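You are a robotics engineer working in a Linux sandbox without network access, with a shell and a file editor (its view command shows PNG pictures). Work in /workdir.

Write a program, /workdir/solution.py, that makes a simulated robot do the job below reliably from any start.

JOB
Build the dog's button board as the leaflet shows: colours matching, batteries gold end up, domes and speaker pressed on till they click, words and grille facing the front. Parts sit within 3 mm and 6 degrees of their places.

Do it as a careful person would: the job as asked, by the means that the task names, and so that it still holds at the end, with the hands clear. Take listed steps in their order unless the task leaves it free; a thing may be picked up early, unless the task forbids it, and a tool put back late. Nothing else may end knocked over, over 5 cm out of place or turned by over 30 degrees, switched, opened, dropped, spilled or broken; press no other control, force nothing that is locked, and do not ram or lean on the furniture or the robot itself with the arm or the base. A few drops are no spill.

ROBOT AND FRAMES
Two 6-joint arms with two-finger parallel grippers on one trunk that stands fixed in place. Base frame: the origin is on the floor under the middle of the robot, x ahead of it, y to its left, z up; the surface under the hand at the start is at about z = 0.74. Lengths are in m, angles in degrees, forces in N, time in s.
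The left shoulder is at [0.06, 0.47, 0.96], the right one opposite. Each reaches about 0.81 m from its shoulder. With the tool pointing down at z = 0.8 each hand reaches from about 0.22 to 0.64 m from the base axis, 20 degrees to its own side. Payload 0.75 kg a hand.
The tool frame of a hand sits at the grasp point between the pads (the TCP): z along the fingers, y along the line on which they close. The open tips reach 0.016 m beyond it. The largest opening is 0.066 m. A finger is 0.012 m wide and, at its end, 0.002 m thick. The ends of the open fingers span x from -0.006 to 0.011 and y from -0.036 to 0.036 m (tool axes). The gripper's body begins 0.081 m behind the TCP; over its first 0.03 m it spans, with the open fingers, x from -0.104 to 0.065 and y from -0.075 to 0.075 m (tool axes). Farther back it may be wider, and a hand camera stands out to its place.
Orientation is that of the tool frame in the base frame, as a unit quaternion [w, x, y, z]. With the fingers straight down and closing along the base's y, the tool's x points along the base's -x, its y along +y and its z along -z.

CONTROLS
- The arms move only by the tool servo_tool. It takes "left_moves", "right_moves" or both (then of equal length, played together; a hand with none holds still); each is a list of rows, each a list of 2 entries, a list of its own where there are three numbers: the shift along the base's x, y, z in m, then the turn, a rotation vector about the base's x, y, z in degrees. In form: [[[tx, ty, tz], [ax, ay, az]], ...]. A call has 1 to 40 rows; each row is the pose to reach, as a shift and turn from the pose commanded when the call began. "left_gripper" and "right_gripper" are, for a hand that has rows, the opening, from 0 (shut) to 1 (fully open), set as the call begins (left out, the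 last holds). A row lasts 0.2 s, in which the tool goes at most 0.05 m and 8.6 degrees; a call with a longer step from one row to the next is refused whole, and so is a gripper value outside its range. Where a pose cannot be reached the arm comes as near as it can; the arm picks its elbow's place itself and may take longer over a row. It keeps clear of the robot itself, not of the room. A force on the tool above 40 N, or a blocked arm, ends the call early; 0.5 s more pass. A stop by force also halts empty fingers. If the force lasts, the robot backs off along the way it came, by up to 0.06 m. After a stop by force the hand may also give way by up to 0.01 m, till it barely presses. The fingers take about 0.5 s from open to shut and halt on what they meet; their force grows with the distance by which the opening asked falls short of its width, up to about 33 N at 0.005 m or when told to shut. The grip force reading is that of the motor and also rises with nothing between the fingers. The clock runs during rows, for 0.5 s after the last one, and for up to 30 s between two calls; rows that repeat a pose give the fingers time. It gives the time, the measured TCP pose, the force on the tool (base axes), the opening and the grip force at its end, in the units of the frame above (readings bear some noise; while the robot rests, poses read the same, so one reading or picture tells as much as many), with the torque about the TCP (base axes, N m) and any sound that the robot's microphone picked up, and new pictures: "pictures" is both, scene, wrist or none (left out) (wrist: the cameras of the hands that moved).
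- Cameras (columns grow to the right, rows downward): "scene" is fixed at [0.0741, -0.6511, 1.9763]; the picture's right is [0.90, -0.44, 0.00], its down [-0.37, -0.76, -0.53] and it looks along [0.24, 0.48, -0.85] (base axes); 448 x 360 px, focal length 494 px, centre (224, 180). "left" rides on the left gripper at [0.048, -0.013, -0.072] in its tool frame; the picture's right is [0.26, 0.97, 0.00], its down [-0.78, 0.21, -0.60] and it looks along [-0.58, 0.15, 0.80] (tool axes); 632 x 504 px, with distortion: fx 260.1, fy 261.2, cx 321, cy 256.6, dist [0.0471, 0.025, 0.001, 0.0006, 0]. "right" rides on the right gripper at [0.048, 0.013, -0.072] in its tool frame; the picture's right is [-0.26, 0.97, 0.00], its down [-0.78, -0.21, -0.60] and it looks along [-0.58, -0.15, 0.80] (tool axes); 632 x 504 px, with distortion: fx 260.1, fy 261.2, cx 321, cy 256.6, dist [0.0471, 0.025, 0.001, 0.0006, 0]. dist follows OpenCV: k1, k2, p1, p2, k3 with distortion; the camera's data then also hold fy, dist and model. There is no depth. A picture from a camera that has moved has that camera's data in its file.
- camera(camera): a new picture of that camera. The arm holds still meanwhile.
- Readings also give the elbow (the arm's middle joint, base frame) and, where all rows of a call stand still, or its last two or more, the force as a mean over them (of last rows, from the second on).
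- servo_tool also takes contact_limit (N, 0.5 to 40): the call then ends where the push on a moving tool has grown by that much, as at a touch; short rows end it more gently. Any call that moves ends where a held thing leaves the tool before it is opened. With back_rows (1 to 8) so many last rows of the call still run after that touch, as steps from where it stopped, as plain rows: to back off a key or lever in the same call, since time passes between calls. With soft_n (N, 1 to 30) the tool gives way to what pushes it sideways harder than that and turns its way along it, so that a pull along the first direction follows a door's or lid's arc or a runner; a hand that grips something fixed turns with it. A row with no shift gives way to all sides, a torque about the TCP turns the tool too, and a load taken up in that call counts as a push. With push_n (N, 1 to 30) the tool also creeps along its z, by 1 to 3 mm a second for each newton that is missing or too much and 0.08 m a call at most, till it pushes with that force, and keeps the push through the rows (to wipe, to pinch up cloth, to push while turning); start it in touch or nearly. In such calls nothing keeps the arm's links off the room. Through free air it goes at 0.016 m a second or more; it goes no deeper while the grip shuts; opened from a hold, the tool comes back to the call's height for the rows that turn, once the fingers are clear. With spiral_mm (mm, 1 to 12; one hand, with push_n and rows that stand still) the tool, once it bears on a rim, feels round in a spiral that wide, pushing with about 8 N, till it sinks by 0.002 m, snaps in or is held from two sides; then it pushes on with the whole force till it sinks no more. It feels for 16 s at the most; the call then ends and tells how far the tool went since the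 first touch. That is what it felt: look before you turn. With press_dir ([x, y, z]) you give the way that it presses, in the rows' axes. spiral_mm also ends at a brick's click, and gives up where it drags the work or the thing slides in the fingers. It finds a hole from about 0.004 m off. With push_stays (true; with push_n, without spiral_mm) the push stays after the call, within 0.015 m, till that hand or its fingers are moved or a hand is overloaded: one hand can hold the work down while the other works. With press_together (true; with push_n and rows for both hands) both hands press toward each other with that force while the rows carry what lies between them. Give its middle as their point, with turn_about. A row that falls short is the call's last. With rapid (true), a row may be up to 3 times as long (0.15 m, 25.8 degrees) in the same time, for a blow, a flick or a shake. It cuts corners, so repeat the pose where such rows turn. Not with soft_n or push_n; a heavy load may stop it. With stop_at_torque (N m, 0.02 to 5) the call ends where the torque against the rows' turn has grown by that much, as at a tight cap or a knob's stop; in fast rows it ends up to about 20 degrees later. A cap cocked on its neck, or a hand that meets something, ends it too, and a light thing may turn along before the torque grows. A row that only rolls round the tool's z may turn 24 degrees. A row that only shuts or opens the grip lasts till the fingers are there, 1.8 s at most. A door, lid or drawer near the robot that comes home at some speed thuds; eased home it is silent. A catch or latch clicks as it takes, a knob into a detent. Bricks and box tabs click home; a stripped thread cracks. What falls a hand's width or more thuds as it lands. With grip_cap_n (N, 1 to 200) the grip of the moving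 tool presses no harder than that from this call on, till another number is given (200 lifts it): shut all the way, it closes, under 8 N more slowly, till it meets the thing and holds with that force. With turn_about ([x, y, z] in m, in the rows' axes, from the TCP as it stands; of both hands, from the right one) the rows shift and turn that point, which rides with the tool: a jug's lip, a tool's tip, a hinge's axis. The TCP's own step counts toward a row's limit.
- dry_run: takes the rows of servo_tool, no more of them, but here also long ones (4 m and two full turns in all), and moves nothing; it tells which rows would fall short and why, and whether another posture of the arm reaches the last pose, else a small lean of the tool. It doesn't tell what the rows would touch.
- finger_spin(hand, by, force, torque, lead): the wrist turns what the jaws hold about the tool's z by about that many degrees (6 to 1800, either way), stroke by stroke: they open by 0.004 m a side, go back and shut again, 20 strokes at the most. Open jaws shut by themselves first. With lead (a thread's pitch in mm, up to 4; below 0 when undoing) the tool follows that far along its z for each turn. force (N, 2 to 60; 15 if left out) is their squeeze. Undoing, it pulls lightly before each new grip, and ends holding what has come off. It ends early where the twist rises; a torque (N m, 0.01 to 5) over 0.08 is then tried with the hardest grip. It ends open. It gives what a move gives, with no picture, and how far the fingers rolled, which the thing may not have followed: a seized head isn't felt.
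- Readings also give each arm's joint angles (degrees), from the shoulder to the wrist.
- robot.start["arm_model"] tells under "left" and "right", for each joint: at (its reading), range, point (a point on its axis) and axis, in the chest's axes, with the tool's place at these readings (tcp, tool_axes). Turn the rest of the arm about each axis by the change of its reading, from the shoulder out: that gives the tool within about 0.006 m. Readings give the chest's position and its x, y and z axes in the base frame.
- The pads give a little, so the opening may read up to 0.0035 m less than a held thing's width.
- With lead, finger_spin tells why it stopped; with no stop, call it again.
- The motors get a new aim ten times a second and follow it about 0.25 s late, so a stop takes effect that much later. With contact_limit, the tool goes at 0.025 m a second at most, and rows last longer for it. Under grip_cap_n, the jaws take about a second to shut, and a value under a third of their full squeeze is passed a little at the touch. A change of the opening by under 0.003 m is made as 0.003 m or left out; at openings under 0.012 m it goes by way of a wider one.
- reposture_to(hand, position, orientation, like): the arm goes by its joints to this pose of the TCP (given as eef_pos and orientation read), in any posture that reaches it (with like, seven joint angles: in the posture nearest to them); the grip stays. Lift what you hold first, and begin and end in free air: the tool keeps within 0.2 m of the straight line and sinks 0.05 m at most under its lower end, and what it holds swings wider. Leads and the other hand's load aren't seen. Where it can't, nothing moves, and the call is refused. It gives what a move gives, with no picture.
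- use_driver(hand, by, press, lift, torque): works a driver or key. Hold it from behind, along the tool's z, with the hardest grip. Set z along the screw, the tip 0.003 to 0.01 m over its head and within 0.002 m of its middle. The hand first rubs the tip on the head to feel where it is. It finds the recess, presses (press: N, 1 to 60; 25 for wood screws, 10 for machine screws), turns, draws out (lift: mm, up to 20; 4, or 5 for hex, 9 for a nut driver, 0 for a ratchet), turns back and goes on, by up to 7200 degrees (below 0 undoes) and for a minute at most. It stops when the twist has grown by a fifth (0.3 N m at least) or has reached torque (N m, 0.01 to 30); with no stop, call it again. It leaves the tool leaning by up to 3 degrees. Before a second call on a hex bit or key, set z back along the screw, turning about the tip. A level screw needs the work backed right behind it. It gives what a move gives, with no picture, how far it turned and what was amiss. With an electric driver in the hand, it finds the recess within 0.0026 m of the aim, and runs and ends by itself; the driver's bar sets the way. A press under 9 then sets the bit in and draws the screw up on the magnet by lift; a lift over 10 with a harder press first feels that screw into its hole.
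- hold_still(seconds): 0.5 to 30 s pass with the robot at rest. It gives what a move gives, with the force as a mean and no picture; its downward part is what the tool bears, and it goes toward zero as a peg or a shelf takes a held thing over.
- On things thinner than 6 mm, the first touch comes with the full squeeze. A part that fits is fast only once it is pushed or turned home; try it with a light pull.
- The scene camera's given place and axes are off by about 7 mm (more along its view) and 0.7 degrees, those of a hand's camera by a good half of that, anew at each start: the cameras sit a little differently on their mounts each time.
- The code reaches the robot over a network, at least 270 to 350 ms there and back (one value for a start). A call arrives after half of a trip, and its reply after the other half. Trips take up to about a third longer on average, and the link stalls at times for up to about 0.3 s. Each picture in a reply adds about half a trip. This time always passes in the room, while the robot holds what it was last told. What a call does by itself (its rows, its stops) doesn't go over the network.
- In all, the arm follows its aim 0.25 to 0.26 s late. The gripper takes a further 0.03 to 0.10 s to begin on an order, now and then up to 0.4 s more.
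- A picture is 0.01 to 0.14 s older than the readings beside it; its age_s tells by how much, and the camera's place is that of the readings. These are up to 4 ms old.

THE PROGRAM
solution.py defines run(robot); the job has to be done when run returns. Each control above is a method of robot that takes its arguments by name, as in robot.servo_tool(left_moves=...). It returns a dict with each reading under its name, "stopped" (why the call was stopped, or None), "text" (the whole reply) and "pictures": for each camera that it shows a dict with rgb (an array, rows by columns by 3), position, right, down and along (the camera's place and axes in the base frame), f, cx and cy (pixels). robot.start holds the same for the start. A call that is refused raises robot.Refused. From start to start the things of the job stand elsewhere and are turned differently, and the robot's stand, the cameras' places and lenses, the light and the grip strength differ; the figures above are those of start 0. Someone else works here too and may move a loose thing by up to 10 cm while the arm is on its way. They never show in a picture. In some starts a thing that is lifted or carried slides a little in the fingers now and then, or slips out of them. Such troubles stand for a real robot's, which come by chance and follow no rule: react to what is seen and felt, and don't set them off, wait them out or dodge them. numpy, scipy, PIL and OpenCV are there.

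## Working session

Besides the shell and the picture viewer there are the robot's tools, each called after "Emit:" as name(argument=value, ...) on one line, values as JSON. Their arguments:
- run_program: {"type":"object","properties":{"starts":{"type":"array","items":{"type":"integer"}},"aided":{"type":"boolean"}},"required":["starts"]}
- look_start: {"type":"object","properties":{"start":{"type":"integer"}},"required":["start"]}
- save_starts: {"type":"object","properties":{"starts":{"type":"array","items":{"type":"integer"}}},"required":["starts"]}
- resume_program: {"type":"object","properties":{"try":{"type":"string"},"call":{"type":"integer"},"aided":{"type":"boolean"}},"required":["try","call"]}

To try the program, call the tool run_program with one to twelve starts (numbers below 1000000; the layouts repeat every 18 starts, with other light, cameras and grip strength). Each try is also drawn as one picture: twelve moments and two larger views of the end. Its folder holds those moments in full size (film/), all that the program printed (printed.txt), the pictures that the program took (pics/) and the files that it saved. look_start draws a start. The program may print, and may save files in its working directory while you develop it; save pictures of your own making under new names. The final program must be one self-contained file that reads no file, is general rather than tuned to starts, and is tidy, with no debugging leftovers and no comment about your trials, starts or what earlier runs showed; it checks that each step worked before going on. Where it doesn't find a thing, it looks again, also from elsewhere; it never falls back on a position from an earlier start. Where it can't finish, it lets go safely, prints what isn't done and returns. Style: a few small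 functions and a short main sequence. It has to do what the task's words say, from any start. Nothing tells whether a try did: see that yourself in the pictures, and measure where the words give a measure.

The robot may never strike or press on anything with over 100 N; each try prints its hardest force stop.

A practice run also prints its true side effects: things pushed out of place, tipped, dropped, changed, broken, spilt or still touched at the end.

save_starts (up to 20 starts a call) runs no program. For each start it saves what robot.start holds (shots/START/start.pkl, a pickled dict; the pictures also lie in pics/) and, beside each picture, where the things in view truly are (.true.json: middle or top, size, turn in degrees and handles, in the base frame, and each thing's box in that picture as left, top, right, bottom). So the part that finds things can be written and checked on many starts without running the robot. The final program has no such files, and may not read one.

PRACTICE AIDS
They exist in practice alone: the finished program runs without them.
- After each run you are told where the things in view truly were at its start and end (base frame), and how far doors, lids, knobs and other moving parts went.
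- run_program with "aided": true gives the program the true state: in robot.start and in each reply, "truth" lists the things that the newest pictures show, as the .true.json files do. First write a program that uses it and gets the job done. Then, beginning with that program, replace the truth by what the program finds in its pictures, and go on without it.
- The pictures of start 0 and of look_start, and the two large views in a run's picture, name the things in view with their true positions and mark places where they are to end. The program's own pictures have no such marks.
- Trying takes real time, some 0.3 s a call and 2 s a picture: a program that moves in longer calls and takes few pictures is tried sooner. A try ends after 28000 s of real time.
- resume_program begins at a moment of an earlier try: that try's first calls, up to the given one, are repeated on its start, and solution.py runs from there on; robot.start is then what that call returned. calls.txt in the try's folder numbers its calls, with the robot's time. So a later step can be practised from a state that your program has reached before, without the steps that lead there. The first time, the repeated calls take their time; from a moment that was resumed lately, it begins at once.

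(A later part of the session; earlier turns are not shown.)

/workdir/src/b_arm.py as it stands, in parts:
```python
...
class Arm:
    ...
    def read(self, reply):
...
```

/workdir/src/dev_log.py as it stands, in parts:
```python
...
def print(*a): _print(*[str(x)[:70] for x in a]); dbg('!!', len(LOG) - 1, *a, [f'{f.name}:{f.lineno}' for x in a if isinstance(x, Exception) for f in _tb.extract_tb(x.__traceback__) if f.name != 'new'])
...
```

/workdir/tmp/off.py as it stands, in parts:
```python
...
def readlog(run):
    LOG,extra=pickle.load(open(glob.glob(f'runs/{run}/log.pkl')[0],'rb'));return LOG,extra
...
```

```bash
cd /workdir && cut -c1-210 runs/018_start0/dbg.txt | sed -n '/dome/,$p' | grep -v "creep\|word\|fit " | tail -120
```

```text
## 663 orange dome right (454,-3) az48 t11 J3 49 -> (453,-2) az50 t10 J3 47 FINAL 1.8 lean 0.0 cpu 87
    push 670 18 went [-0.8  0.1 -0.3] [-2.1 -1.6 -0. ] z 805.6 Fz 18.1 dt 2.8 
    push 672 24 went [-1.1 -0.2  0. ] [-3.2 -3.  -0.2] z 805.7 Fz 26.1 dt 2.8 
    push 674 30 went [-1.3 -0.2  0.4] [-4.2 -3.3  0. ] z 806.0 Fz 31.9 dt 2.9 
    verify 680 [ 0.6 -0.3  1.3  0.7  2.8 -1.5] 
   => fitted False clicked False
## 680 orange dome left (454,-3) az-51 t13 J3 49 -> (453,-2) az-50 t15 J3 55 FINAL 1.8 lean 0.0 cpu 87
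    push 686 18 went [ 0.4  0.2 -2.3] [-2.7 -2.2  0. ] z 805.8 Fz 19.0 dt 2.9 
    push 688 24 went [-1.  -0.1  0. ] [-3.4 -2.5 -0.1] z 805.9 Fz 24.6 dt 2.8 
    push 690 30 went [-1.6  0.1  0.4] [-4.3 -3.3  0.2] z 806.2 Fz 30.7 dt 2.9 
    verify 696 [ 0.6 -1.   1.6  0.1  2.1 -1.5] 
   => fitted False clicked False
## 696 orange dome right (454,-4) az49 t14 J3 55 -> (453,-3) az50 t15 J3 57 FINAL 1.8 lean 0.0 cpu 88
    push 702 18 went [-1.6  0.3 -2.5] [-2.  -1.7  0.1] z 805.6 Fz 19.3 dt 2.8 
    push 704 24 went [-1.7  0.  -0. ] [-3.1 -2.7 -0.1] z 805.6 Fz 25.7 dt 2.8 
    push 706 30 went [-1.6  0.1  0.5] [-4.3 -3.4 -0.1] z 806.0 Fz 32.0 dt 2.7 
    verify 712 [ 0.8 -1.2  1.  -0.8  1.8 -2. ] 
   => fitted False clicked False
## 712 orange dome right (454,-4) az48 t13 J3 54 -> (452,-4) az50 t15 J3 57 FINAL 1.8 lean 0.0 cpu 88
    push 718 18 went [-0.9  0.2 -0.1] [-2.1 -1.7  0.1] z 805.5 Fz 19.1 dt 2.8 
    push 720 24 went [-1.8 -0.   0.2] [-3.2 -2.7 -0.1] z 805.8 Fz 26.3 dt 2.8 
    push 722 30 went [-1.5 -0.1  0.1] [-4.  -3.4  0. ] z 805.9 Fz 31.1 dt 2.8 
    verify 728 [ 1.  -0.8  1.4  0.9  1.3 -1.5] 
   => fitted False clicked False
## 728 orange dome left (454,-4) az-51 t13 J3 51 -> (452,-2) az-50 t15 J3 55 FINAL 1.8 lean 0.0 cpu 89
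    push 734 18 went [-1.2 -0.  -0.2] [-2.2 -1.8 -0. ] z 805.8 Fz 19.1 dt 2.8 
    push 736 24 went [-1.3 -0.2 -0. ] [-3.  -2.8 -0.2] z 805.8 Fz 25.4 dt 2.8 
    push 738 30 went [-1.3 -0.4  0.2] [-3.9 -3.2 -0. ] z 806.0 Fz 32.9 dt 2.8 
    verify 744 [ 0.4 -1.1  0.9  0.7  2.1 -1.5] 
   => fitted False clicked False
## 744 orange dome left (454,-4) az-51 t13 J3 50 -> (453,-3) az-50 t15 J3 54 FINAL 1.8 lean 0.0 cpu 89
    push 751 18 went [ 1.6  0.8 -0.2] [ 2.2 -1.8 -0.2] z 807.4 Fz 19.9 dt 2.8 
    push 753 24 went [-0.4  0.   0.1] [ 3.3 -2.8 -0. ] z 807.5 Fz 26.9 dt 2.8 
    push 755 30 went [-0.6 -0.   0.4] [ 4.3 -3.5 -0.2] z 807.9 Fz 31.1 dt 2.8 
    verify 761 [ 1.3 -0.1  0.8 -1.1 -0.4 -2.5] 
   => fitted False clicked False
## 761 orange dome right (454,-3) az48 t14 J3 56 -> (453,-4) az50 t15 J3 57 FINAL 1.9 lean 0.0 cpu 90
    push 768 18 went [-1.8 -0.1 -3.4] [-1.9 -1.8  0. ] z 805.6 Fz 18.5 dt 2.8 
    push 770 24 went [ 0.2 -0.3  0.1] [-3.8 -3.2  0.1] z 805.7 Fz 23.9 dt 2.9 
    push 772 30 went [-1.  -0.   0.3] [-4.3 -3.4 -0. ] z 806.0 Fz 31.1 dt 2.8 
    verify 778 [ 0.4 -0.6  1.1  1.3  3.6 -0. ] 
   => fitted False clicked False
## 778 orange dome left (455,-4) az-50 t12 J3 47 -> (453,-3) az-50 t15 J3 54 FINAL 2.0 lean 0.0 cpu 90
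    push 797 6 went [ 1.9  0.2 -3.4] [-0.5 -0.3  0.1] z 792.3 Fz 10.3 dt 2.8 
    push 799 15 went [-1.  -0.3  0. ] [-1.2 -1.1  0.2] z 792.3 Fz 16.2 dt 2.8 
    push 801 21 went [-0.5  0.2 -0.2] [-2.6 -2.1  0.1] z 792.1 Fz 21.6 dt 2.8 
    push 803 27 went [-1.4  0.3 -5.8] [-3.  -3.1 -0.8] z 786.3 Fz 22.2 dt 2.8 
    verify 811 [-0.1 -1.1  1.4  0.5  2.1  2. ] 
    push 817 18 went [-1.9  0.7 -2.8] [-2.2 -1.9 -0.3] z 805.3 Fz 19.0 dt 2.8 
    push 819 24 went [-1.4  0.   0.5] [-3.2 -2.7 -0.1] z 805.9 Fz 25.1 dt 2.8 
    push 821 30 went [-1.6  0.1  0.1] [-4.3 -3.7 -0.1] z 805.9 Fz 30.9 dt 2.8 
    verify 827 [ 0.1 -1.   1.2  0.7  2.3  1.5] 
   => fitted False clicked False
## 827 orange dome left (454,-4) az-48 t13 J3 50 -> (453,-2) az-50 t15 J3 54 FINAL 1.8 lean 0.0 cpu 91
    push 833 18 went [-1.   0.  -0.3] [-2.  -1.7  0.1] z 805.6 Fz 18.6 dt 2.9 
    push 835 24 went [-0.9 -0.1  0.2] [-3.2 -2.7 -0.2] z 805.8 Fz 25.4 dt 2.8 
    push 837 30 went [-1.8  0.1  0.2] [-4.1 -3.5 -0.1] z 806.0 Fz 32.2 dt 2.8 
    verify 843 [ 0.4 -1.1  1.7  0.3  1.3 -0. ] 
   => fitted False clicked False
## 843 orange dome left (454,-4) az-50 t14 J3 52 -> (453,-3) az-50 t15 J3 54 FINAL 1.8 lean 0.0 cpu 92
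    push 850 18 went [0.1 0.2 0.1] [ 2.  -1.6  0. ] z 807.3 Fz 19.2 dt 2.8 
    push 852 24 went [-1.   0.3  0.3] [ 3.4 -2.6 -0.3] z 807.6 Fz 25.5 dt 2.8 
    push 854 30 went [-1.4  0.1  0.1] [ 4.2 -3.6 -0.1] z 807.7 Fz 31.1 dt 2.8 
    verify 860 [ 1.  -0.1 -0.3 -3.7  1.3 -2. ] 
   => fitted False clicked False
## 860 orange dome right (456,-2) az48 t11 J3 48 -> (455,-3) az50 t15 J3 56 FINAL 2.2 lean 0.0 cpu 92
    push 879 6 went [ 0.4 -0.1 -0.5] [ 0.2 -0.2 -0. ] z 788.6 Fz 7.5 dt 2.8 
    push 881 15 went [-0.9  0.3  0.3] [ 1.1 -1.  -0.1] z 788.9 Fz 16.8 dt 2.8 
    push 883 21 went [ 0.2  0.1 -0.6] [ 2.4 -2.   0.1] z 788.4 Fz 22.1 dt 2.8 
    push 885 27 went [-0.9  0.4 -3. ] [ 3.7 -2.9 -0. ] z 785.4 Fz 27.4 dt 2.8 
    verify 893 [ 0.7  0.2  0.5 -1.5 -0.  -0. ] 
    push 900 18 went [ 0.9  0.1 -0. ] [-2.5 -2.  -0.1] z 805.7 Fz 18.8 dt 2.8 
    push 902 24 went [-1.  -0.6  0.3] [-3.5 -2.7  0.1] z 806.0 Fz 24.5 dt 2.8 
    push 904 30 went [-0.   0.   0.1] [-4.5 -3.8  0. ] z 806.0 Fz 29.5 dt 2.8 
    verify 910 [ 0.5 -0.7  0.6  3.1  3.7  1.5] 
   => fitted False clicked False
## 910 orange dome left (455,-4) az-48 t15 J3 53 -> (453,-2) az-50 t20 J3 62 FINAL 1.9 lean 0.0 cpu 94
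    push 929 6 went [1.1 0.9 0.3] [-0.2 -0.4 -0. ] z 796.9 Fz 8.6 dt 2.8 
    SPIRAL 931 10 went [ 6.1  1.5 -2. ] [-1.2 -1.   0.1] z 794.9 Fz 7.5 dt 17.4 
    push 933 15 went [ 0.2 -0.3 -0.1] [-1.6 -1.4  0. ] z 794.8 Fz 15.2 dt 2.8 
    push 935 21 went [-1.1 -0.5 -0.7] [-2.7 -2.3 -0.3] z 794.1 Fz 21.2 dt 2.8 
    push 937 27 went [-1.1 -0.7 -0.8] [-3.8 -3.2 -0.4] z 793.2 Fz 27.2 dt 2.8 
!! 945 the orange dome is not where it was put ['fit_all:1368', 'advance:1345', 'transfer:1338', 'verify:1279']
  update 957 4 [6, 6, 6, 1] [('white speaker', array([ 344.8, -275.6,  754. ]), np.float64(0.0)), ('orange dome', array([460.2,  -8.5, 784.9]), np.float64(0.97))] cpu 97
## 957 orange dome right (458,-8) az85 t8 J3 54 -> (454,-4) az80 t15 J3 53 FINAL 2.4 lean 0.0 cpu 97
    push 976 6 went [ 0.7  0.3 -5.2] [-0.1  0.2  0. ] z 792.7 Fz 10.6 dt 2.8 
    push 978 15 went [-1.  -0.3 -0.5] [ 1.2 -0.9  0. ] z 792.2 Fz 17.3 dt 2.9 
    push 980 21 went [-1.1  0.5 -1. ] [ 2.4 -1.7 -0.5] z 791.1 Fz 20.9 dt 2.8 
    push 982 27 went [-0.8  0.1 -1. ] [ 3.7 -2.6 -0.9] z 790.1 Fz 26.8 dt 2.8 
    verify 990 [ 1.3  0.5  0.6  0.3 -0.7 -1. ] 
    push 997 18 went [-0.2 -0.  -0.2] [-2.  -2.1 -0.1] z 805.4 Fz 17.9 dt 2.9 
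    push 999 24 went [-1.5 -0.6  0.5] [-3.3 -2.7 -0.1] z 806.0 Fz 24.6 dt 2.8 
    push 1001 30 went [-0.8 -0.5 -0.1] [-4.2 -3.8 -0.1] z 805.8 Fz 30.5 dt 2.8 
    verify 1007 [ 0.4 -1.   1.2  0.3  2.9 -0. ] 
   => fitted False clicked False
## 1007 orange dome right (456,-5) az50 t13 J3 54 -> (454,-4) az50 t15 J3 57 FINAL 1.8 lean 0.0 cpu 98
    push 1013 18 went [-0.7  0.  -2.4] [-2.5 -2.  -0.1] z 805.4 Fz 18.4 dt 2.8 
    push 1015 24 went [-0.9  0.   0.4] [-3.4 -2.8 -0.1] z 805.9 Fz 24.8 dt 2.8 
    push 1017 30 went [-1.1  0.2  0.1] [-4.3 -3.4  0. ] z 805.9 Fz 31.2 dt 2.7 
    verify 1023 [ 0.4 -0.8  1.4  0.7  2.5 -1. ] 
   => fitted False clicked False
## 1023 orange dome right (456,-5) az49 t14 J3 55 -> (454,-4) az50 t15 J3 57 FINAL 1.8 lean 0.0 cpu 98
    push 1029 18 went [-1.5 -0.4 -1.6] [-1.8 -1.6 -0.1] z 805.6 Fz 19.1 dt 2.8 
    push 1031 24 went [-1.2 -0.   0.2] [-3.5 -2.7  0.1] z 805.8 Fz 24.0 dt 2.9 
    push 1033 30 went [-1.6 -0.1  0.1] [-4.3 -3.2 -0.1] z 805.9 Fz 29.9 dt 2.8 
    verify 1039 [ 0.5 -1.1  1.2 -0.4 -0.3 -1.5] 
   => fitted False clicked False
## 1039 orange dome right (454,-5) az49 t15 J3 57 -> (454,-4) az50 t15 J3 57 FINAL 1.9 lean 0.0 cpu 99
    push 1046 18 went [ 2.7  0.1 -0.2] [ 2.6 -2.  -0.2] z 807.3 Fz 19.7 dt 2.8 
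    push 1048 24 went [-1.   0.2  0.2] [ 3.3 -2.5 -0.1] z 807.5 Fz 24.7 dt 2.8 
    push 1050 30 went [-0.9  0.2  0.4] [ 4.4 -3.4 -0.1] z 807.9 Fz 30.4 dt 2.8 
    verify 1056 [ 0.9  0.   0.4 -0.9  0.6 -2.5] 
   => fitted False clicked False
## 1056 orange dome right (456,-4) az48 t14 J3 55 -> (455,-4) az50 t15 J3 57 FINAL 1.8 lean 0.0 cpu 99
    push 1063 18 went [ 0.7 -0.3 -1. ] [-2.8 -1.9  0.2] z 805.7 Fz 19.0 dt 2.8 
    push 1065 24 went [ 0.  -0.2  0. ] [-3.4 -2.7  0.2] z 805.7 Fz 25.1 dt 2.9 
    push 1067 30 went [-1.   0.   0.5] [-4.2 -3.3 -0.2] z 806.2 Fz 30.7 dt 2.8 
    verify 1073 [ 0.8 -0.9  1.3  0.7  1.9 -1. ] 
   => fitted False clicked False
!! 1073 Not done: not every dome could be fitted ['run:1387', 'fit_all:1379']
```

```bash
cd /workdir && cut -c1-210 runs/018_start0/dbg.txt | grep -n "## .*dome\|heard" | head -40;  cut -c1-210 runs/018_start0/dbg.txt | awk '/## .*orange dome/{f=1} f{print} /^## 680/{exit}'; for s in 2 7 10; do echo; echo START $s; grep -B3 -A0 '^!!' runs/018_start$s/dbg.txt | cut -c1-200 | head -50; done
```

```text
171:## 438 red dome right (426,-307) az32 t0 J3 109 -> (342,-170) az50 t0 J3 106 stage 8.1 lean 0.0 cpu 79
183:## 461 red dome left (337,-167) az-70 t40 J3 52 -> (530,79) az-100 t40 J3 57 FINAL 3.4 lean 0.0 cpu 80
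196:      heard 485 snap
203:## 493 green dome right (522,-319) az82 t25 J3 94 -> (450,70) az60 t25 J3 44 FINAL 3.2 lean 0.0 cpu 81
214:      heard 517 snap
221:## 525 yellow dome right (625,-312) az6 t25 J3 79 -> (526,-7) az30 t25 J3 48 FINAL 2.4 lean 0.0 cpu 82
231:      heard 546 snap
238:## 554 blue dome right (424,-188) az42 t10 J3 102 -> (529,-82) az30 t10 J3 48 FINAL 1.8 lean 0.0 cpu 83
248:      heard 575 snap
255:## 583 orange dome right (509,-197) az35 t10 J3 83 -> (453,-3) az50 t10 J3 48 FINAL 1.8 lean 0.0 cpu 84
266:      heard 606 snap
273:## 614 orange dome right (453,-3) az46 t14 J3 55 -> (454,-4) az51 t15 J3 57 FINAL 1.9 lean 0.0 cpu 85
299:## 663 orange dome right (454,-3) az48 t11 J3 49 -> (453,-2) az50 t10 J3 47 FINAL 1.8 lean 0.0 cpu 87
309:## 680 orange dome left (454,-3) az-51 t13 J3 49 -> (453,-2) az-50 t15 J3 55 FINAL 1.8 lean 0.0 cpu 87
319:## 696 orange dome right (454,-4) az49 t14 J3 55 -> (453,-3) az50 t15 J3 57 FINAL 1.8 lean 0.0 cpu 88
329:## 712 orange dome right (454,-4) az48 t13 J3 54 -> (452,-4) az50 t15 J3 57 FINAL 1.8 lean 0.0 cpu 88
339:## 728 orange dome left (454,-4) az-51 t13 J3 51 -> (452,-2) az-50 t15 J3 55 FINAL 1.8 lean 0.0 cpu 89
349:## 744 orange dome left (454,-4) az-51 t13 J3 50 -> (453,-3) az-50 t15 J3 54 FINAL 1.8 lean 0.0 cpu 89
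359:## 761 orange dome right (454,-3) az48 t14 J3 56 -> (453,-4) az50 t15 J3 57 FINAL 1.9 lean 0.0 cpu 90
369:## 778 orange dome left (455,-4) az-50 t12 J3 47 -> (453,-3) az-50 t15 J3 54 FINAL 2.0 lean 0.0 cpu 90
397:## 827 orange dome left (454,-4) az-48 t13 J3 50 -> (453,-2) az-50 t15 J3 54 FINAL 1.8 lean 0.0 cpu 91
407:## 843 orange dome left (454,-4) az-50 t14 J3 52 -> (453,-3) az-50 t15 J3 54 FINAL 1.8 lean 0.0 cpu 92
417:## 860 orange dome right (456,-2) az48 t11 J3 48 -> (455,-3) az50 t15 J3 56 FINAL 2.2 lean 0.0 cpu 92
445:## 910 orange dome left (455,-4) az-48 t15 J3 53 -> (453,-2) az-50 t20 J3 62 FINAL 1.9 lean 0.0 cpu 94
463:## 957 orange dome right (458,-8) az85 t8 J3 54 -> (454,-4) az80 t15 J3 53 FINAL 2.4 lean 0.0 cpu 97
491:## 1007 orange dome right (456,-5) az50 t13 J3 54 -> (454,-4) az50 t15 J3 57 FINAL 1.8 lean 0.0 cpu 98
501:## 1023 orange dome right (456,-5) az49 t14 J3 55 -> (454,-4) az50 t15 J3 57 FINAL 1.8 lean 0.0 cpu 98
511:## 1039 orange dome right (454,-5) az49 t15 J3 57 -> (454,-4) az50 t15 J3 57 FINAL 1.9 lean 0.0 cpu 99
521:## 1056 orange dome right (456,-4) az48 t14 J3 55 -> (455,-4) az50 t15 J3 57 FINAL 1.8 lean 0.0 cpu 99
## 583 orange dome right (509,-197) az35 t10 J3 83 -> (453,-3) az50 t10 J3 48 FINAL 1.8 lean 0.0 cpu 84
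    fit 585 orange dome [100.] [0.4 0.1 0.  0.  0.  0. ]
    word True 0.0
    creep 590 [ 0.4 -0.2  1.9] [ 1.6 -0.5  0.9] [-2.1 -0.2 -1.8] [-2.7  0.8 -1.5] rot [-0.1  0.3  0.1] Fz 3.4 open 65.9
    fit 593 orange dome [81.] [ 0.7 -0.5  0.2  0.1 -0.5 -0. ]
    word True 0.0
    fit 595 board [68.] [ 0.3  0.1  0.2  0.   0.  -0.1]
    fit 595 orange dome [78.] [ 0. -0.  0.  0. -0. -0.]
    creep 601 [-1.8 -0.2 -1.6] [ 1.  -1.2  0.7] [-0.3  0.1 -0.9] [-0.7  0.4  0.4] [-0.5 -0.2 -0. ] [ 1.6 -0.5  3.4] rot [ 0.1 -0.2 -0.1] Fz 3.5 open 52.2
    push 602 6 went [ 0.7  0.1 -3.1] [-0.  -0.3  0.1] z 789.9 Fz 10.0 dt 2.8 
    push 604 15 went [-0.4  0.  -1.1] [ 1.4 -1.5  0. ] z 788.8 Fz 18.5 dt 2.8 
      heard 606 snap
    push 606 21 went [-1.1  0.2 -0.9] [ 2.4 -2.1 -0.1] z 787.9 Fz 20.7 dt 2.8 
    fit 614 board [74. 43.] [ 1.2  0.3 -0.2  0.   0.   0.5]
    fit 614 orange dome [100.  12.] [-0.9  0.3  0.5 -0.9  0.5 -0. ]
    word True -4.5
    verify 614 [-0.9  0.3  0.5 -0.9  0.5 -4.5] 
   => fitted False clicked True
## 614 orange dome right (453,-3) az46 t14 J3 55 -> (454,-4) az51 t15 J3 57 FINAL 1.9 lean 0.0 cpu 85
    fit 616 orange dome [68.] [-0.2  0.3  0.   0.   0.   0. ]
    word True 0.0
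    creep 621 [-2.6 -0.5 -0.6] [-1.5  0.8 -1.1] [-0.2  0.8  0.8] [ 0.5 -0.  -0.9] rot [-0.4  0.5  0.1] Fz 3.0 open 65.9
    fit 624 orange dome [60.] [ 1.7  0.3  0.4  4.2 -3.1 -0. ]
    word True -1.0
    fit 626 board [54.] [-0.7 -0.1  0.   0.   0.  -0.6]
    fit 626 orange dome [84.] [-0.  0.  0. -0. -0.  0.]
    creep 632 [-2.3 -0.8 -2.7] [-1.3  0.4  1.2] [1.1 1.5 0.9] [ 0.4 -0.2 -0.2] [ 0.4 -1.   0.7] [-0.9  0.2  1.8] rot [-0.3  0.2 -0.1] Fz 12.3 open 52.6
    push 633 6 went [-0.2 -0.2 -1.8] [ 0.2 -0.2 -0. ] z 789.9 Fz 5.8 dt 2.8 
    push 635 15 went [-0.8 -0.3 -1. ] [ 2.1 -1.6 -0.1] z 788.8 Fz 14.7 dt 2.9 
    push 637 21 went [-0.8 -0.4 -0.1] [ 3.  -2.5  0.2] z 788.7 Fz 21.1 dt 2.8 
    push 639 27 went [-0.7 -0.  -0.6] [ 4.  -3.6  0.2] z 788.1 Fz 28.2 dt 2.8 
    fit 647 board [70. 87.] [-0.5  0.1  0.5  0.   0.   0.1]
    fit 647 orange dome [100. 100.] [-0.2 -1.5  0.6  0.2 -0.5  0. ]
    word True -2.5
    verify 647 [-0.2 -1.5  0.6  0.2 -0.5 -2.5] 
    creep 652 [-0.6  1.3  1.1] [-0.  -0.4  0.2] [-0.3 -0.6  0.3] [-0.2 -0.8  0.9] rot [-0.2  0.1  0. ] Fz 4.6 open 0.0
    push 653 18 went [ 0.7 -0.   0. ] [ 1.9 -1.5 -0. ] z 806.7 Fz 19.4 dt 2.8 
    push 655 24 went [-0.7 -0.1  0.7] [ 3.  -2.5 -0.1] z 807.4 Fz 26.3 dt 2.8 
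    push 657 30 went [-1.  -0.2  0.2] [ 3.9 -3.2 -0. ] z 807.6 Fz 32.9 dt 2.8 
    fit 663 board [71. 90.] [-0.   0.2  0.5  0.   0.   0.1]
    fit 663 orange dome [ 94. 100.] [ 1.1 -0.1  0.8 -0.1 -1.3 -0. ]
    word True -2.5
    verify 663 [ 1.1 -0.1  0.8 -0.1 -1.3 -2.5] 
   => fitted False clicked False
## 663 orange dome right (454,-3) az48 t11 J3 49 -> (453,-2) az50 t10 J3 47 FINAL 1.8 lean 0.0 cpu 87
    creep 669 [-2.5 -0.4 -2.3] [-0.3 -0.1 -0.4] [ 2.3 -0.3  2.9] [-0.9 -0.   0. ] rot [ 0.1 -0.  -0.1] Fz 6.5 open 0.0
    push 670 18 went [-0.8  0.1 -0.3] [-2.1 -1.6 -0. ] z 805.6 Fz 18.1 dt 2.8 
    push 672 24 went [-1.1 -0.2  0. ] [-3.2 -3.  -0.2] z 805.7 Fz 26.1 dt 2.8 
    push 674 30 went [-1.3 -0.2  0.4] [-4.2 -3.3  0. ] z 806.0 Fz 31.9 dt 2.9 
    fit 680 board [67. 77.] [ 0.2 -0.4  0.2  0.   0.  -0.2]
    fit 680 orange dome [ 91. 100.] [ 0.6 -0.3  1.3  0.8  2.8 -0. ]
    word True -1.5
    verify 680 [ 0.6 -0.3  1.3  0.7  2.8 -1.5] 
   => fitted False clicked False
## 680 orange dome left (454,-3) az-51 t13 J3 49 -> (453,-2) az-50 t15 J3 55 FINAL 1.8 lean 0.0 cpu 87

START 2
   => fitted True clicked False
## 340 gold battery left (306,144) az-60 t0 J3 106 -> (514,160) az-40 t0 J3 60 FINAL 1.7 lean 0.0 cpu 76
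    fit 342 gold battery [0.] [0. 0. 0. 0. 0. 0.]
!! 342 the gold battery is not where it was ['fit_all:1368', 'advance:1345', 'transfer:1323', 'pick:1185']
--
    push 489 15 went [-0.3 -0.5 -1. ] [ 3.  -1.7 -0.2] z 785.7 Fz 13.4 dt 2.8 
    push 491 21 went [1.4 0.4 2.3] [ 4.6 -2.1  0.5] z 788.0 Fz 14.5 dt 2.6 
    push 493 27 went [-1.7  0.   0.4] [ 4.  -3.8  0.6] z 788.4 Fz 20.8 dt 2.9 
!! 496 a place is out of reach ['fit_all:1368', 'advance:1345', 'transfer:1337', 'let_go:1265', 'move:235']
## 498 green dome left (436,160) az-41 t-0 J3 84 -> (436,160) az-41 t0 J3 84 FINAL 1.7 lean 0.0 cpu 92
!! 498 there is no clear way to a place ['fit_all:1368', 'advance:1345', 'transfer:1323', 'pick:1182', 'go:1081', 'park:1075', 'route:853']
## 500 green dome left (436,158) az-61 t-5 J3 78 -> (436,158) az-61 t-5 J3 78 FINAL 1.8 lean 0.0 cpu 93
!! 500 there is no clear way to a place ['fit_all:1368', 'advance:1345', 'transfer:1323', 'pick:1182', 'go:1081', 'park:1075', 'route:853']
## 502 green dome left (437,160) az-21 t-5 J3 78 -> (437,160) az-21 t-5 J3 78 FINAL 1.8 lean 0.0 cpu 95
!! 502 there is no clear way to a place ['fit_all:1368', 'advance:1345', 'transfer:1323', 'pick:1182', 'go:1081', 'park:1075', 'route:853']
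## 504 green dome left (434,159) az-81 t-0 J3 84 -> (434,159) az-81 t0 J3 84 FINAL 1.9 lean 0.0 cpu 97
!! 504 there is no clear way to a place ['fit_all:1368', 'advance:1345', 'transfer:1323', 'pick:1182', 'go:1081', 'park:1075', 'route:853']
## 506 green dome left (436,162) az-1 t-0 J3 84 -> (437,161) az-1 t0 J3 84 FINAL 1.9 lean 0.0 cpu 99
!! 506 there is no clear way to a place ['fit_all:1368', 'advance:1345', 'transfer:1323', 'pick:1182', 'go:1081', 'park:1075', 'route:853']
## 508 green dome left (433,158) az-101 t-5 J3 81 -> (433,158) az-101 t-5 J3 81 FINAL 2.0 lean 0.0 cpu 101
!! 508 there is no clear way to a place ['fit_all:1368', 'advance:1345', 'transfer:1323', 'pick:1182', 'go:1081', 'park:1075', 'route:853']
## 510 green dome left (437,163) az19 t-5 J3 81 -> (437,162) az19 t-5 J3 81 FINAL 2.1 lean 0.0 cpu 103
!! 510 there is no clear way to a place ['fit_all:1368', 'advance:1345', 'transfer:1323', 'pick:1182', 'go:1081', 'park:1075', 'route:853']
## 512 green dome left (432,163) az-51 t20 J3 104 -> (433,163) az-51 t20 J3 104 FINAL 2.1 lean 0.0 cpu 105
!! 512 there is no clear way to a place ['fit_all:1368', 'advance:1345', 'transfer:1323', 'pick:1182', 'go:1081', 'park:1075', 'route:853']
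## 514 green dome left (432,159) az-121 t-0 J3 84 -> (433,159) az-121 t0 J3 84 FINAL 2.2 lean 0.0 cpu 107
!! 514 there is no clear way to a place ['fit_all:1368', 'advance:1345', 'transfer:1323', 'pick:1182', 'go:1081', 'park:1075', 'route:853']
## 516 green dome left (436,163) az39 t0 J3 84 -> (436,163) az39 t0 J3 84 FINAL 2.2 lean 0.0 cpu 109
!! 516 there is no clear way to a place ['fit_all:1368', 'advance:1345', 'transfer:1323', 'pick:1182', 'go:1081', 'park:1075', 'route:853']
## 518 green dome left (432,162) az-21 t20 J3 104 -> (432,162) az-21 t20 J3 104 FINAL 2.3 lean 0.0 cpu 111
!! 518 there is no clear way to a place ['fit_all:1368', 'advance:1345', 'transfer:1323', 'pick:1182', 'go:1081', 'park:1075', 'route:853']
## 520 green dome left (431,159) az-141 t-5 J3 86 -> (431,159) az-141 t-5 J3 86 FINAL 2.3 lean 0.0 cpu 113
!! 520 there is no clear way to a place ['fit_all:1368', 'advance:1345', 'transfer:1323', 'pick:1182', 'go:1081', 'park:1075', 'route:853']
## 522 green dome left (436,165) az59 t-5 J3 85 -> (436,164) az59 t-5 J3 85 FINAL 2.3 lean 0.0 cpu 115
!! 522 there is no clear way to a place ['fit_all:1368', 'advance:1345', 'transfer:1323', 'pick:1182', 'go:1081', 'park:1075', 'route:853']
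## 524 green dome left (436,154) az-71 t-25 J3 53 -> (437,154) az-71 t-25 J3 53 FINAL 2.4 lean 0.0 cpu 117
!! 524 there is no clear way to a place ['fit_all:1368', 'advance:1345', 'transfer:1323', 'pick:1182', 'go:1081', 'park:1075', 'route:853']
## 526 green dome left (441,160) az-11 t-25 J3 52 -> (442,160) az-11 t-25 J3 52 FINAL 2.4 lean 0.0 cpu 119
!! 526 there is no clear way to a place ['fit_all:1368', 'advance:1345', 'transfer:1323', 'pick:1182', 'go:1081', 'park:1075', 'route:853']
## 528 green dome left (431,161) az-161 t0 J3 85 -> (432,160) az-161 t0 J3 85 FINAL 2.4 lean 0.0 cpu 120
!! 528 there is no clear way to a place ['fit_all:1368', 'advance:1345', 'transfer:1323', 'pick:1182', 'go:1081', 'park:1075', 'route:853']
## 530 green dome left (434,164) az79 t0 J3 85 -> (435,164) az79 t0 J3 85 FINAL 2.5 lean 0.0 cpu 122
!! 530 there is no clear way to a place ['fit_all:1368', 'advance:1345', 'transfer:1323', 'pick:1182', 'go:1081', 'park:1075', 'route:853']
## 532 green dome left (434,164) az-91 t20 J3 97 -> (434,163) az-91 t20 J3 97 FINAL 2.5 lean 0.0 cpu 124
!! 532 there is no clear way to a place ['fit_all:1368', 'advance:1345', 'transfer:1323', 'pick:1182', 'go:1081', 'park:1075', 'route:853']
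## 534 green dome left (432,161) az9 t20 J3 97 -> (432,161) az9 t20 J3 97 FINAL 2.5 lean 0.0 cpu 126
!! 534 there is no clear way to a place ['fit_all:1368', 'advance:1345', 'transfer:1323', 'pick:1182', 'go:1081', 'park:1075', 'route:853']
## 536 green dome left (431,154) az-111 t-25 J3 72 -> (431,154) az-111 t-25 J3 72 FINAL 2.5 lean 0.0 cpu 128
!! 536 there is no clear way to a place ['fit_all:1368', 'advance:1345', 'transfer:1323', 'pick:1182', 'go:1081', 'park:1075', 'route:853']
## 538 green dome left (440,156) az-41 t-25 J3 46 -> (440,156) az-41 t-25 J3 46 FINAL 2.5 lean 0.0 cpu 130

START 7
## 251 purple base left (458,321) az-20 t0 J3 102 -> (461,57) az-40 t0 J3 48 FINAL 1.7 lean 0.0 cpu 64
    fit 253 purple base [96.] [0.2 0.2 0.  0.  0.  0. ]
    creep 258 [-2.  -0.8 -1.4] [-2.9 -0.1 -1.8] [-0.7 -0.2 -0.6] [0.5 0.2 0.7] rot [ 0.4  0.6 -0.2] Fz 2.7 open 65.8
!! 261 the purple base slipped out ['fit_all:1368', 'advance:1345', 'transfer:1334']
--
    push 347 12 went [-0.3 -0.8 -1.1] [-0.8 -2.  -0.8] z 792.0 Fz 14.2 dt 2.9 
    fit 355 board [79. 80.] [ 0.8 -0.2 -0.1  0.   0.   0.1]
    fit 355 gold battery [0. 0.] [0. 0. 0. 0. 0. 0.]
!! 355 the gold battery is not where it was put ['fit_all:1368', 'advance:1345', 'transfer:1338', 'verify:1279']
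--
    push 476 12 went [-1.1  0.5 -0.7] [-1.5 -1.5 -0.3] z 795.9 Fz 13.5 dt 2.9 
    fit 484 board [69. 72.] [-0.2  0.  -0.6  0.   0.  -0. ]
    fit 484 gold battery [0. 0.] [-0.   0.5  0.9  0.7  3.7 -0. ]
!! 484 the gold battery is not where it was put ['fit_all:1368', 'advance:1345', 'transfer:1338', 'verify:1279']
--
    push 516 12 went [-0.   0.   0.4] [-0.4 -0.4  0.1] z 789.9 Fz 15.3 dt 2.9 
    fit 524 board [73. 72.] [ 0.2  0.4 -0.5  0.   0.  -0.2]
    fit 524 gold battery [0. 0.] [0. 0. 0. 0. 0. 0.]
!! 524 the gold battery is not where it was put ['fit_all:1368', 'advance:1345', 'transfer:1338', 'verify:1279']
--
    push 558 12 went [-3.9 -0.1  0.3] [-2.  -2.5 -0.3] z 805.4 Fz 12.7 dt 2.9 
    fit 566 board [67. 69.] [ 0.3  0.2 -0.5  0.   0.  -0. ]
    fit 566 gold battery [37. 37.] [-0.8  0.2 -0.4 -1.4 -1.3  0. ]
!! 566 the gold battery is not where it was put ['fit_all:1368', 'advance:1345', 'transfer:1338', 'verify:1279']
--
    fit 767 green dome [83.] [-0.3 -0.2 -0.3 -0.  -0.2 -0. ]
    word False 0.0
    creep 773 [-2.2 -0.5 -1.5] [-0.5  0.6 -0.2] [1.6 1.4 2.8] [-1.8 -0.4 -3.9] [ 0.1 -0.6  0.4] [ 0.8 -0.7  4.3] rot [0.2 0.  0.1] Fz 5.4 open 52.9
!! 773 a place is out of reach ['fit_all:1368', 'advance:1345', 'transfer:1329', 'put:1246', 'creep:253']

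START 10
   => fitted True clicked False
## 253 gold battery right (396,-18) az-0 t-5 J3 48 -> (380,-110) az120 t-5 J3 84 stage 9.8 lean 90.0 cpu 74
    fit 256 gold battery [44.] [1.8 0.6 0.  0.  0.  1.6]
!! 256 the gold battery is not where it was ['fit_all:1368', 'advance:1345', 'transfer:1323', 'pick:1185']
  update 267 4 [6, 6, 6, 1] [('gold battery', array([391.7, -17.7, 747.7]), np.float64(0.0))] cpu 78
## 267 gold battery left (395,-15) az0 t0 J3 55 -> (469,217) az10 t0 J3 93 stage 9.9 lean 90.0 cpu 89
    fit 270 gold battery [49.] [ 3.2 -0.2  0.   0.  -0.   0.5]
!! 270 the gold battery is not where it was ['fit_all:1368', 'advance:1345', 'transfer:1323', 'pick:1185']
--
## 364 gold battery left (323,295) az-30 t10 J3 136 -> (538,105) az-41 t10 J3 52 FINAL 1.8 lean 0.0 cpu 110
    fit 366 gold battery [96.] [ 1.  -4.1  0.   0.   0.   0. ]
    creep 371 [-1.2  0.3 -1.1] [-0.4 -0.3 -0.6] [-0.1 -0.7 -0.3] [ 0.6 -0.2  0.5] rot [ 0.2  0.2 -0.1] Fz 3.3 open 30.0
!! 372 the fingers missed the gold battery ['fit_all:1368', 'advance:1345', 'transfer:1323', 'pick:1195']
```

```bash
cd /workdir && cat tmp/lp.py | head -20; cut -c1-220 runs/018_start2/dbg.txt | awk '/^## 4[3-9].*dome/{f=1} f{print} /^!! 496/{exit}' | tail -32;  cut -c1-220 runs/018_start2/dbg.txt | grep -A8 '^!! 342'; python3 - <<'E'
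exec(open('tmp/off.py').read())
LOG,_=readlog('018_start2')
for k in range(484,499): n,kw,o=LOG[k];print(k,n,o['right_joint angles'],np.array(o['right_eef_pos'])*1000,o['right_force'],o['stopped'])
E
```

```text
# lp.py run scale cols [crop x0,y0,x1,y1] idx...
import pickle,glob,sys,cv2,numpy as np
LOG,_=pickle.load(open(glob.glob(f'runs/{sys.argv[1]}/log.pkl')[0],'rb'))
f=float(sys.argv[2]);cols=int(sys.argv[3]);a=sys.argv[4:];box=(0,0,632,504)
if ',' in a[0]: box=list(map(int,a.pop(0).split(',')))
ims=[]
for k in map(int,a):
    for p in LOG[k][2]['pictures'].values():
        rgb=p['rgb'] if p['rgb'].ndim==3 else cv2.imdecode(p['rgb'],1)
        im=cv2.resize(rgb[box[1]:box[3],box[0]:box[2],::-1],None,fx=f,fy=f,interpolation=cv2.INTER_CUBIC if f>1 else cv2.INTER_AREA);cv2.putText(im,str(k),(3,16),0,.6,(0,255,255),2);ims.append(im)
h,w=ims[0].shape[:2];o=np.zeros(((len(ims)+cols-1)//cols*h,cols*w,3),np.uint8)
for k,i in enumerate(ims): o[k//cols*h:k//cols*h+h,k%cols*w:k%cols*w+w]=i
cv2.imwrite('tmp/a.png',o)
## 444 green dome right (530,-193) az-68 t0 J3 63 -> (338,-229) az30 t0 J3 116 stage 9.7 lean 0.0 cpu 87
    fit 447 green dome [96.] [ 0.7 -0.2  0.   0.   0.   0. ]
    word True 0.0
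    creep 452 [-1.6 -0.5 -1. ] [-2.3 -0.2 -2.5] [-0.7  0.2 -0.1] [0.4 0.3 0. ] rot [-0.5  0.7  0.1] Fz 2.2 open 66.0
    fit 455 green dome [100.] [ 0.1 -0.4 -0.  -1.4  0.3  0. ]
    word True 0.0
    fit 457 green dome [0.] [-0. -0. -0.  0. -0.  0.]
    fit 457 green dome [93.] [-0.8 -0.4 -0.1  0.   1.2 -0. ]
    word True 0.0
    creep 463 [-4.3  0.3 -3. ] [-1.9 -0.7 -1.2] [-0.1 -0.  -0.1] [ 2.1 -0.1  1.2] [1.2 0.2 0.3] [1.4 0.2 4.1] rot [-0.1  0.1 -0. ] Fz 13.3 open 52.0
    fit 468 green dome [95.] [1.  0.9 0.  0.  0.  0. ]
    word True 0.0
    verify 468 [1.  0.9 0.  0.  0.  0. ] 
   => fitted False clicked False
## 468 green dome right (345,-231) az170 t50 J3 83 -> (430,155) az60 t50 J3 48 FINAL 4.7 lean 0.0 cpu 89
    fit 470 green dome [95.] [-0.  -0.1  0.   0.   0.   0. ]
    word True 0.0
    creep 475 [-3.1  0.7 -2.5] [-1.3  0.2 -1. ] [ 0.3 -0.4 -0.2] [-0.5 -0.5 -0.2] rot [-0.6  0.6 -0.2] Fz 3.2 open 66.0
    fit 478 green dome [91.] [-0.3 -0.7  0.3  0.2 -0.1  0. ]
    word False 0.0
    fit 480 board [72.] [-1.  -1.4 -0.3  0.   0.  -0.3]
    fit 480 green dome [39.] [ 0. -0. -0.  0.  0.  0.]
    fit 480 green dome [93.] [ 0.2 -1.5 -0.3 -0.5  1.1 -0. ]
    word False 0.0
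    creep 486 [-2.5  1.2 -1. ] [-1.3 -0.1 -0.7] [ 0.5 -1.3 -0.1] [ 3.5 -0.6  6.9] [-0.7  0.4 -1.5] [0.1 0.5 3. ] rot [ 0.1  0.1 -0.2] Fz 5.5 open 52.0
    push 487 6 went [ 2.3 -0.5 -3.4] [ 0.4 -0.5 -0.1] z 786.8 Fz 10.8 dt 2.9 
    push 489 15 went [-0.3 -0.5 -1. ] [ 3.  -1.7 -0.2] z 785.7 Fz 13.4 dt 2.8 
    push 491 21 went [1.4 0.4 2.3] [ 4.6 -2.1  0.5] z 788.0 Fz 14.5 dt 2.6 
    push 493 27 went [-1.7  0.   0.4] [ 4.  -3.8  0.6] z 788.4 Fz 20.8 dt 2.9 
!! 496 a place is out of reach ['fit_all:1368', 'advance:1345', 'transfer:1337', 'let_go:1265', 'move:235']
!! 342 the gold battery is not where it was ['fit_all:1368', 'advance:1345', 'transfer:1323', 'pick:1185']
  update 353 4 [6, 6, 6, 1] [('white speaker', array([ 337.3, -107. ,  754. ]), np.float64(0.0))] cpu 81
## 353 gold battery left (297,77) az-60 t0 J3 93 -> (437,160) az-41 t0 J3 84 FINAL 1.7 lean 0.0 cpu 81
    fit 355 gold battery [81.] [ 0.6 -0.4  0.   0.   0.   0. ]
    creep 360 [-1.  -0.3 -0.7] [-0.9 -0.3 -0.2] [-1.   0.6 -0.9] [-0.8  0.8  0.2] rot [0.2 0.2 0.1] Fz 3.2 open 30.0
    fit 363 gold battery [97.] [-1.3  1.1  0.   3.6  2.5 -0. ]
    fit 365 board [75.] [ 0.1 -0.3  1.4  0.   0.   0.1]
    fit 365 gold battery [58.] [-0.  0. -0. -0. -0. -0.]
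    fit 365 gold battery [92.] [-1.4 -0.3  0.6 -2.   2.1 -0. ]
484 reposture_to [58.6, 63.4, 0.0, 48.3, 0.4, 16.2, -3.1] [440.6 154.6 807.9] [1.7, 1.0, 2.4] None
485 reposture_to [58.9, 63.6, 0.0, 50.3, -1.4, 14.4, -1.3] [436.3 151.2 794.5] [1.8, 4.2, 2.1] None
486 reposture_to [58.9, 64.2, 0.0, 49.8, -0.9, 14.1, -1.6] [436.7 151.9 792. ] [-6.0, -10.6, 5.5] None
487 servo_tool [58.9, 65.0, 0.0, 49.2, -1.4, 13.3, -1.3] [438.  153.6 788.5] [-8.2, -15.1, 10.8] None
488 reposture_to [58.9, 65.0, 0.0, 49.2, -1.9, 13.3, -0.7] [438.3 153.6 788.6] [-4.3, -8.3, 5.0] None
489 servo_tool [58.9, 64.4, 0.0, 52.7, -3.5, 7.0, 1.0] [438.3 153.  787.3] [4.7, 6.8, 13.4] None
490 reposture_to [58.9, 64.4, 0.0, 52.7, -4.8, 7.0, 2.4] [438.5 153.  787.6] [-5.1, -9.4, 7.2] None
491 servo_tool [58.7, 64.2, 0.0, 55.9, -14.9, -0.1, 12.5] [438.2 152.6 786.5] [-0.7, 6.6, 14.5] None
492 reposture_to [58.7, 64.2, 0.0, 55.9, -15.6, -0.1, 13.3] [438.4 152.6 787. ] [-1.4, -6.1, 7.8] None
493 servo_tool [58.7, 64.2, 0.0, 59.4, 0.0, -8.8, -3.3] [437.5 151.4 786.9] [0.1, 1.2, 20.8] None
494 reposture_to [58.7, 64.2, 0.0, 59.5, 0.1, -9.1, -3.8] [437.6 151.3 787.3] [-3.9, -6.4, 8.5] None
495 reposture_to [58.8, 64.2, 0.0, 59.5, 1.3, -9.0, -4.8] [437.8 151.4 787.4] [-1.6, -3.6, 5.5] None
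496 servo_tool [58.8, 64.2, 0.0, 59.5, 0.4, -9.0, -4.2] [436.8 152.1 787.4] [2.8, 6.2, 0.7] None
497 reposture_to [58.8, 64.2, 0.0, 59.5, 1.5, -9.0, -5.2] [437.  152.  787.4] [2.1, 2.6, 2.0] None
498 servo_tool [58.8, 64.2, 0.0, 59.6, 1.5, -9.0, -5.3] [436.9 152.  787.4] [3.6, 5.8, -0.6] None
```

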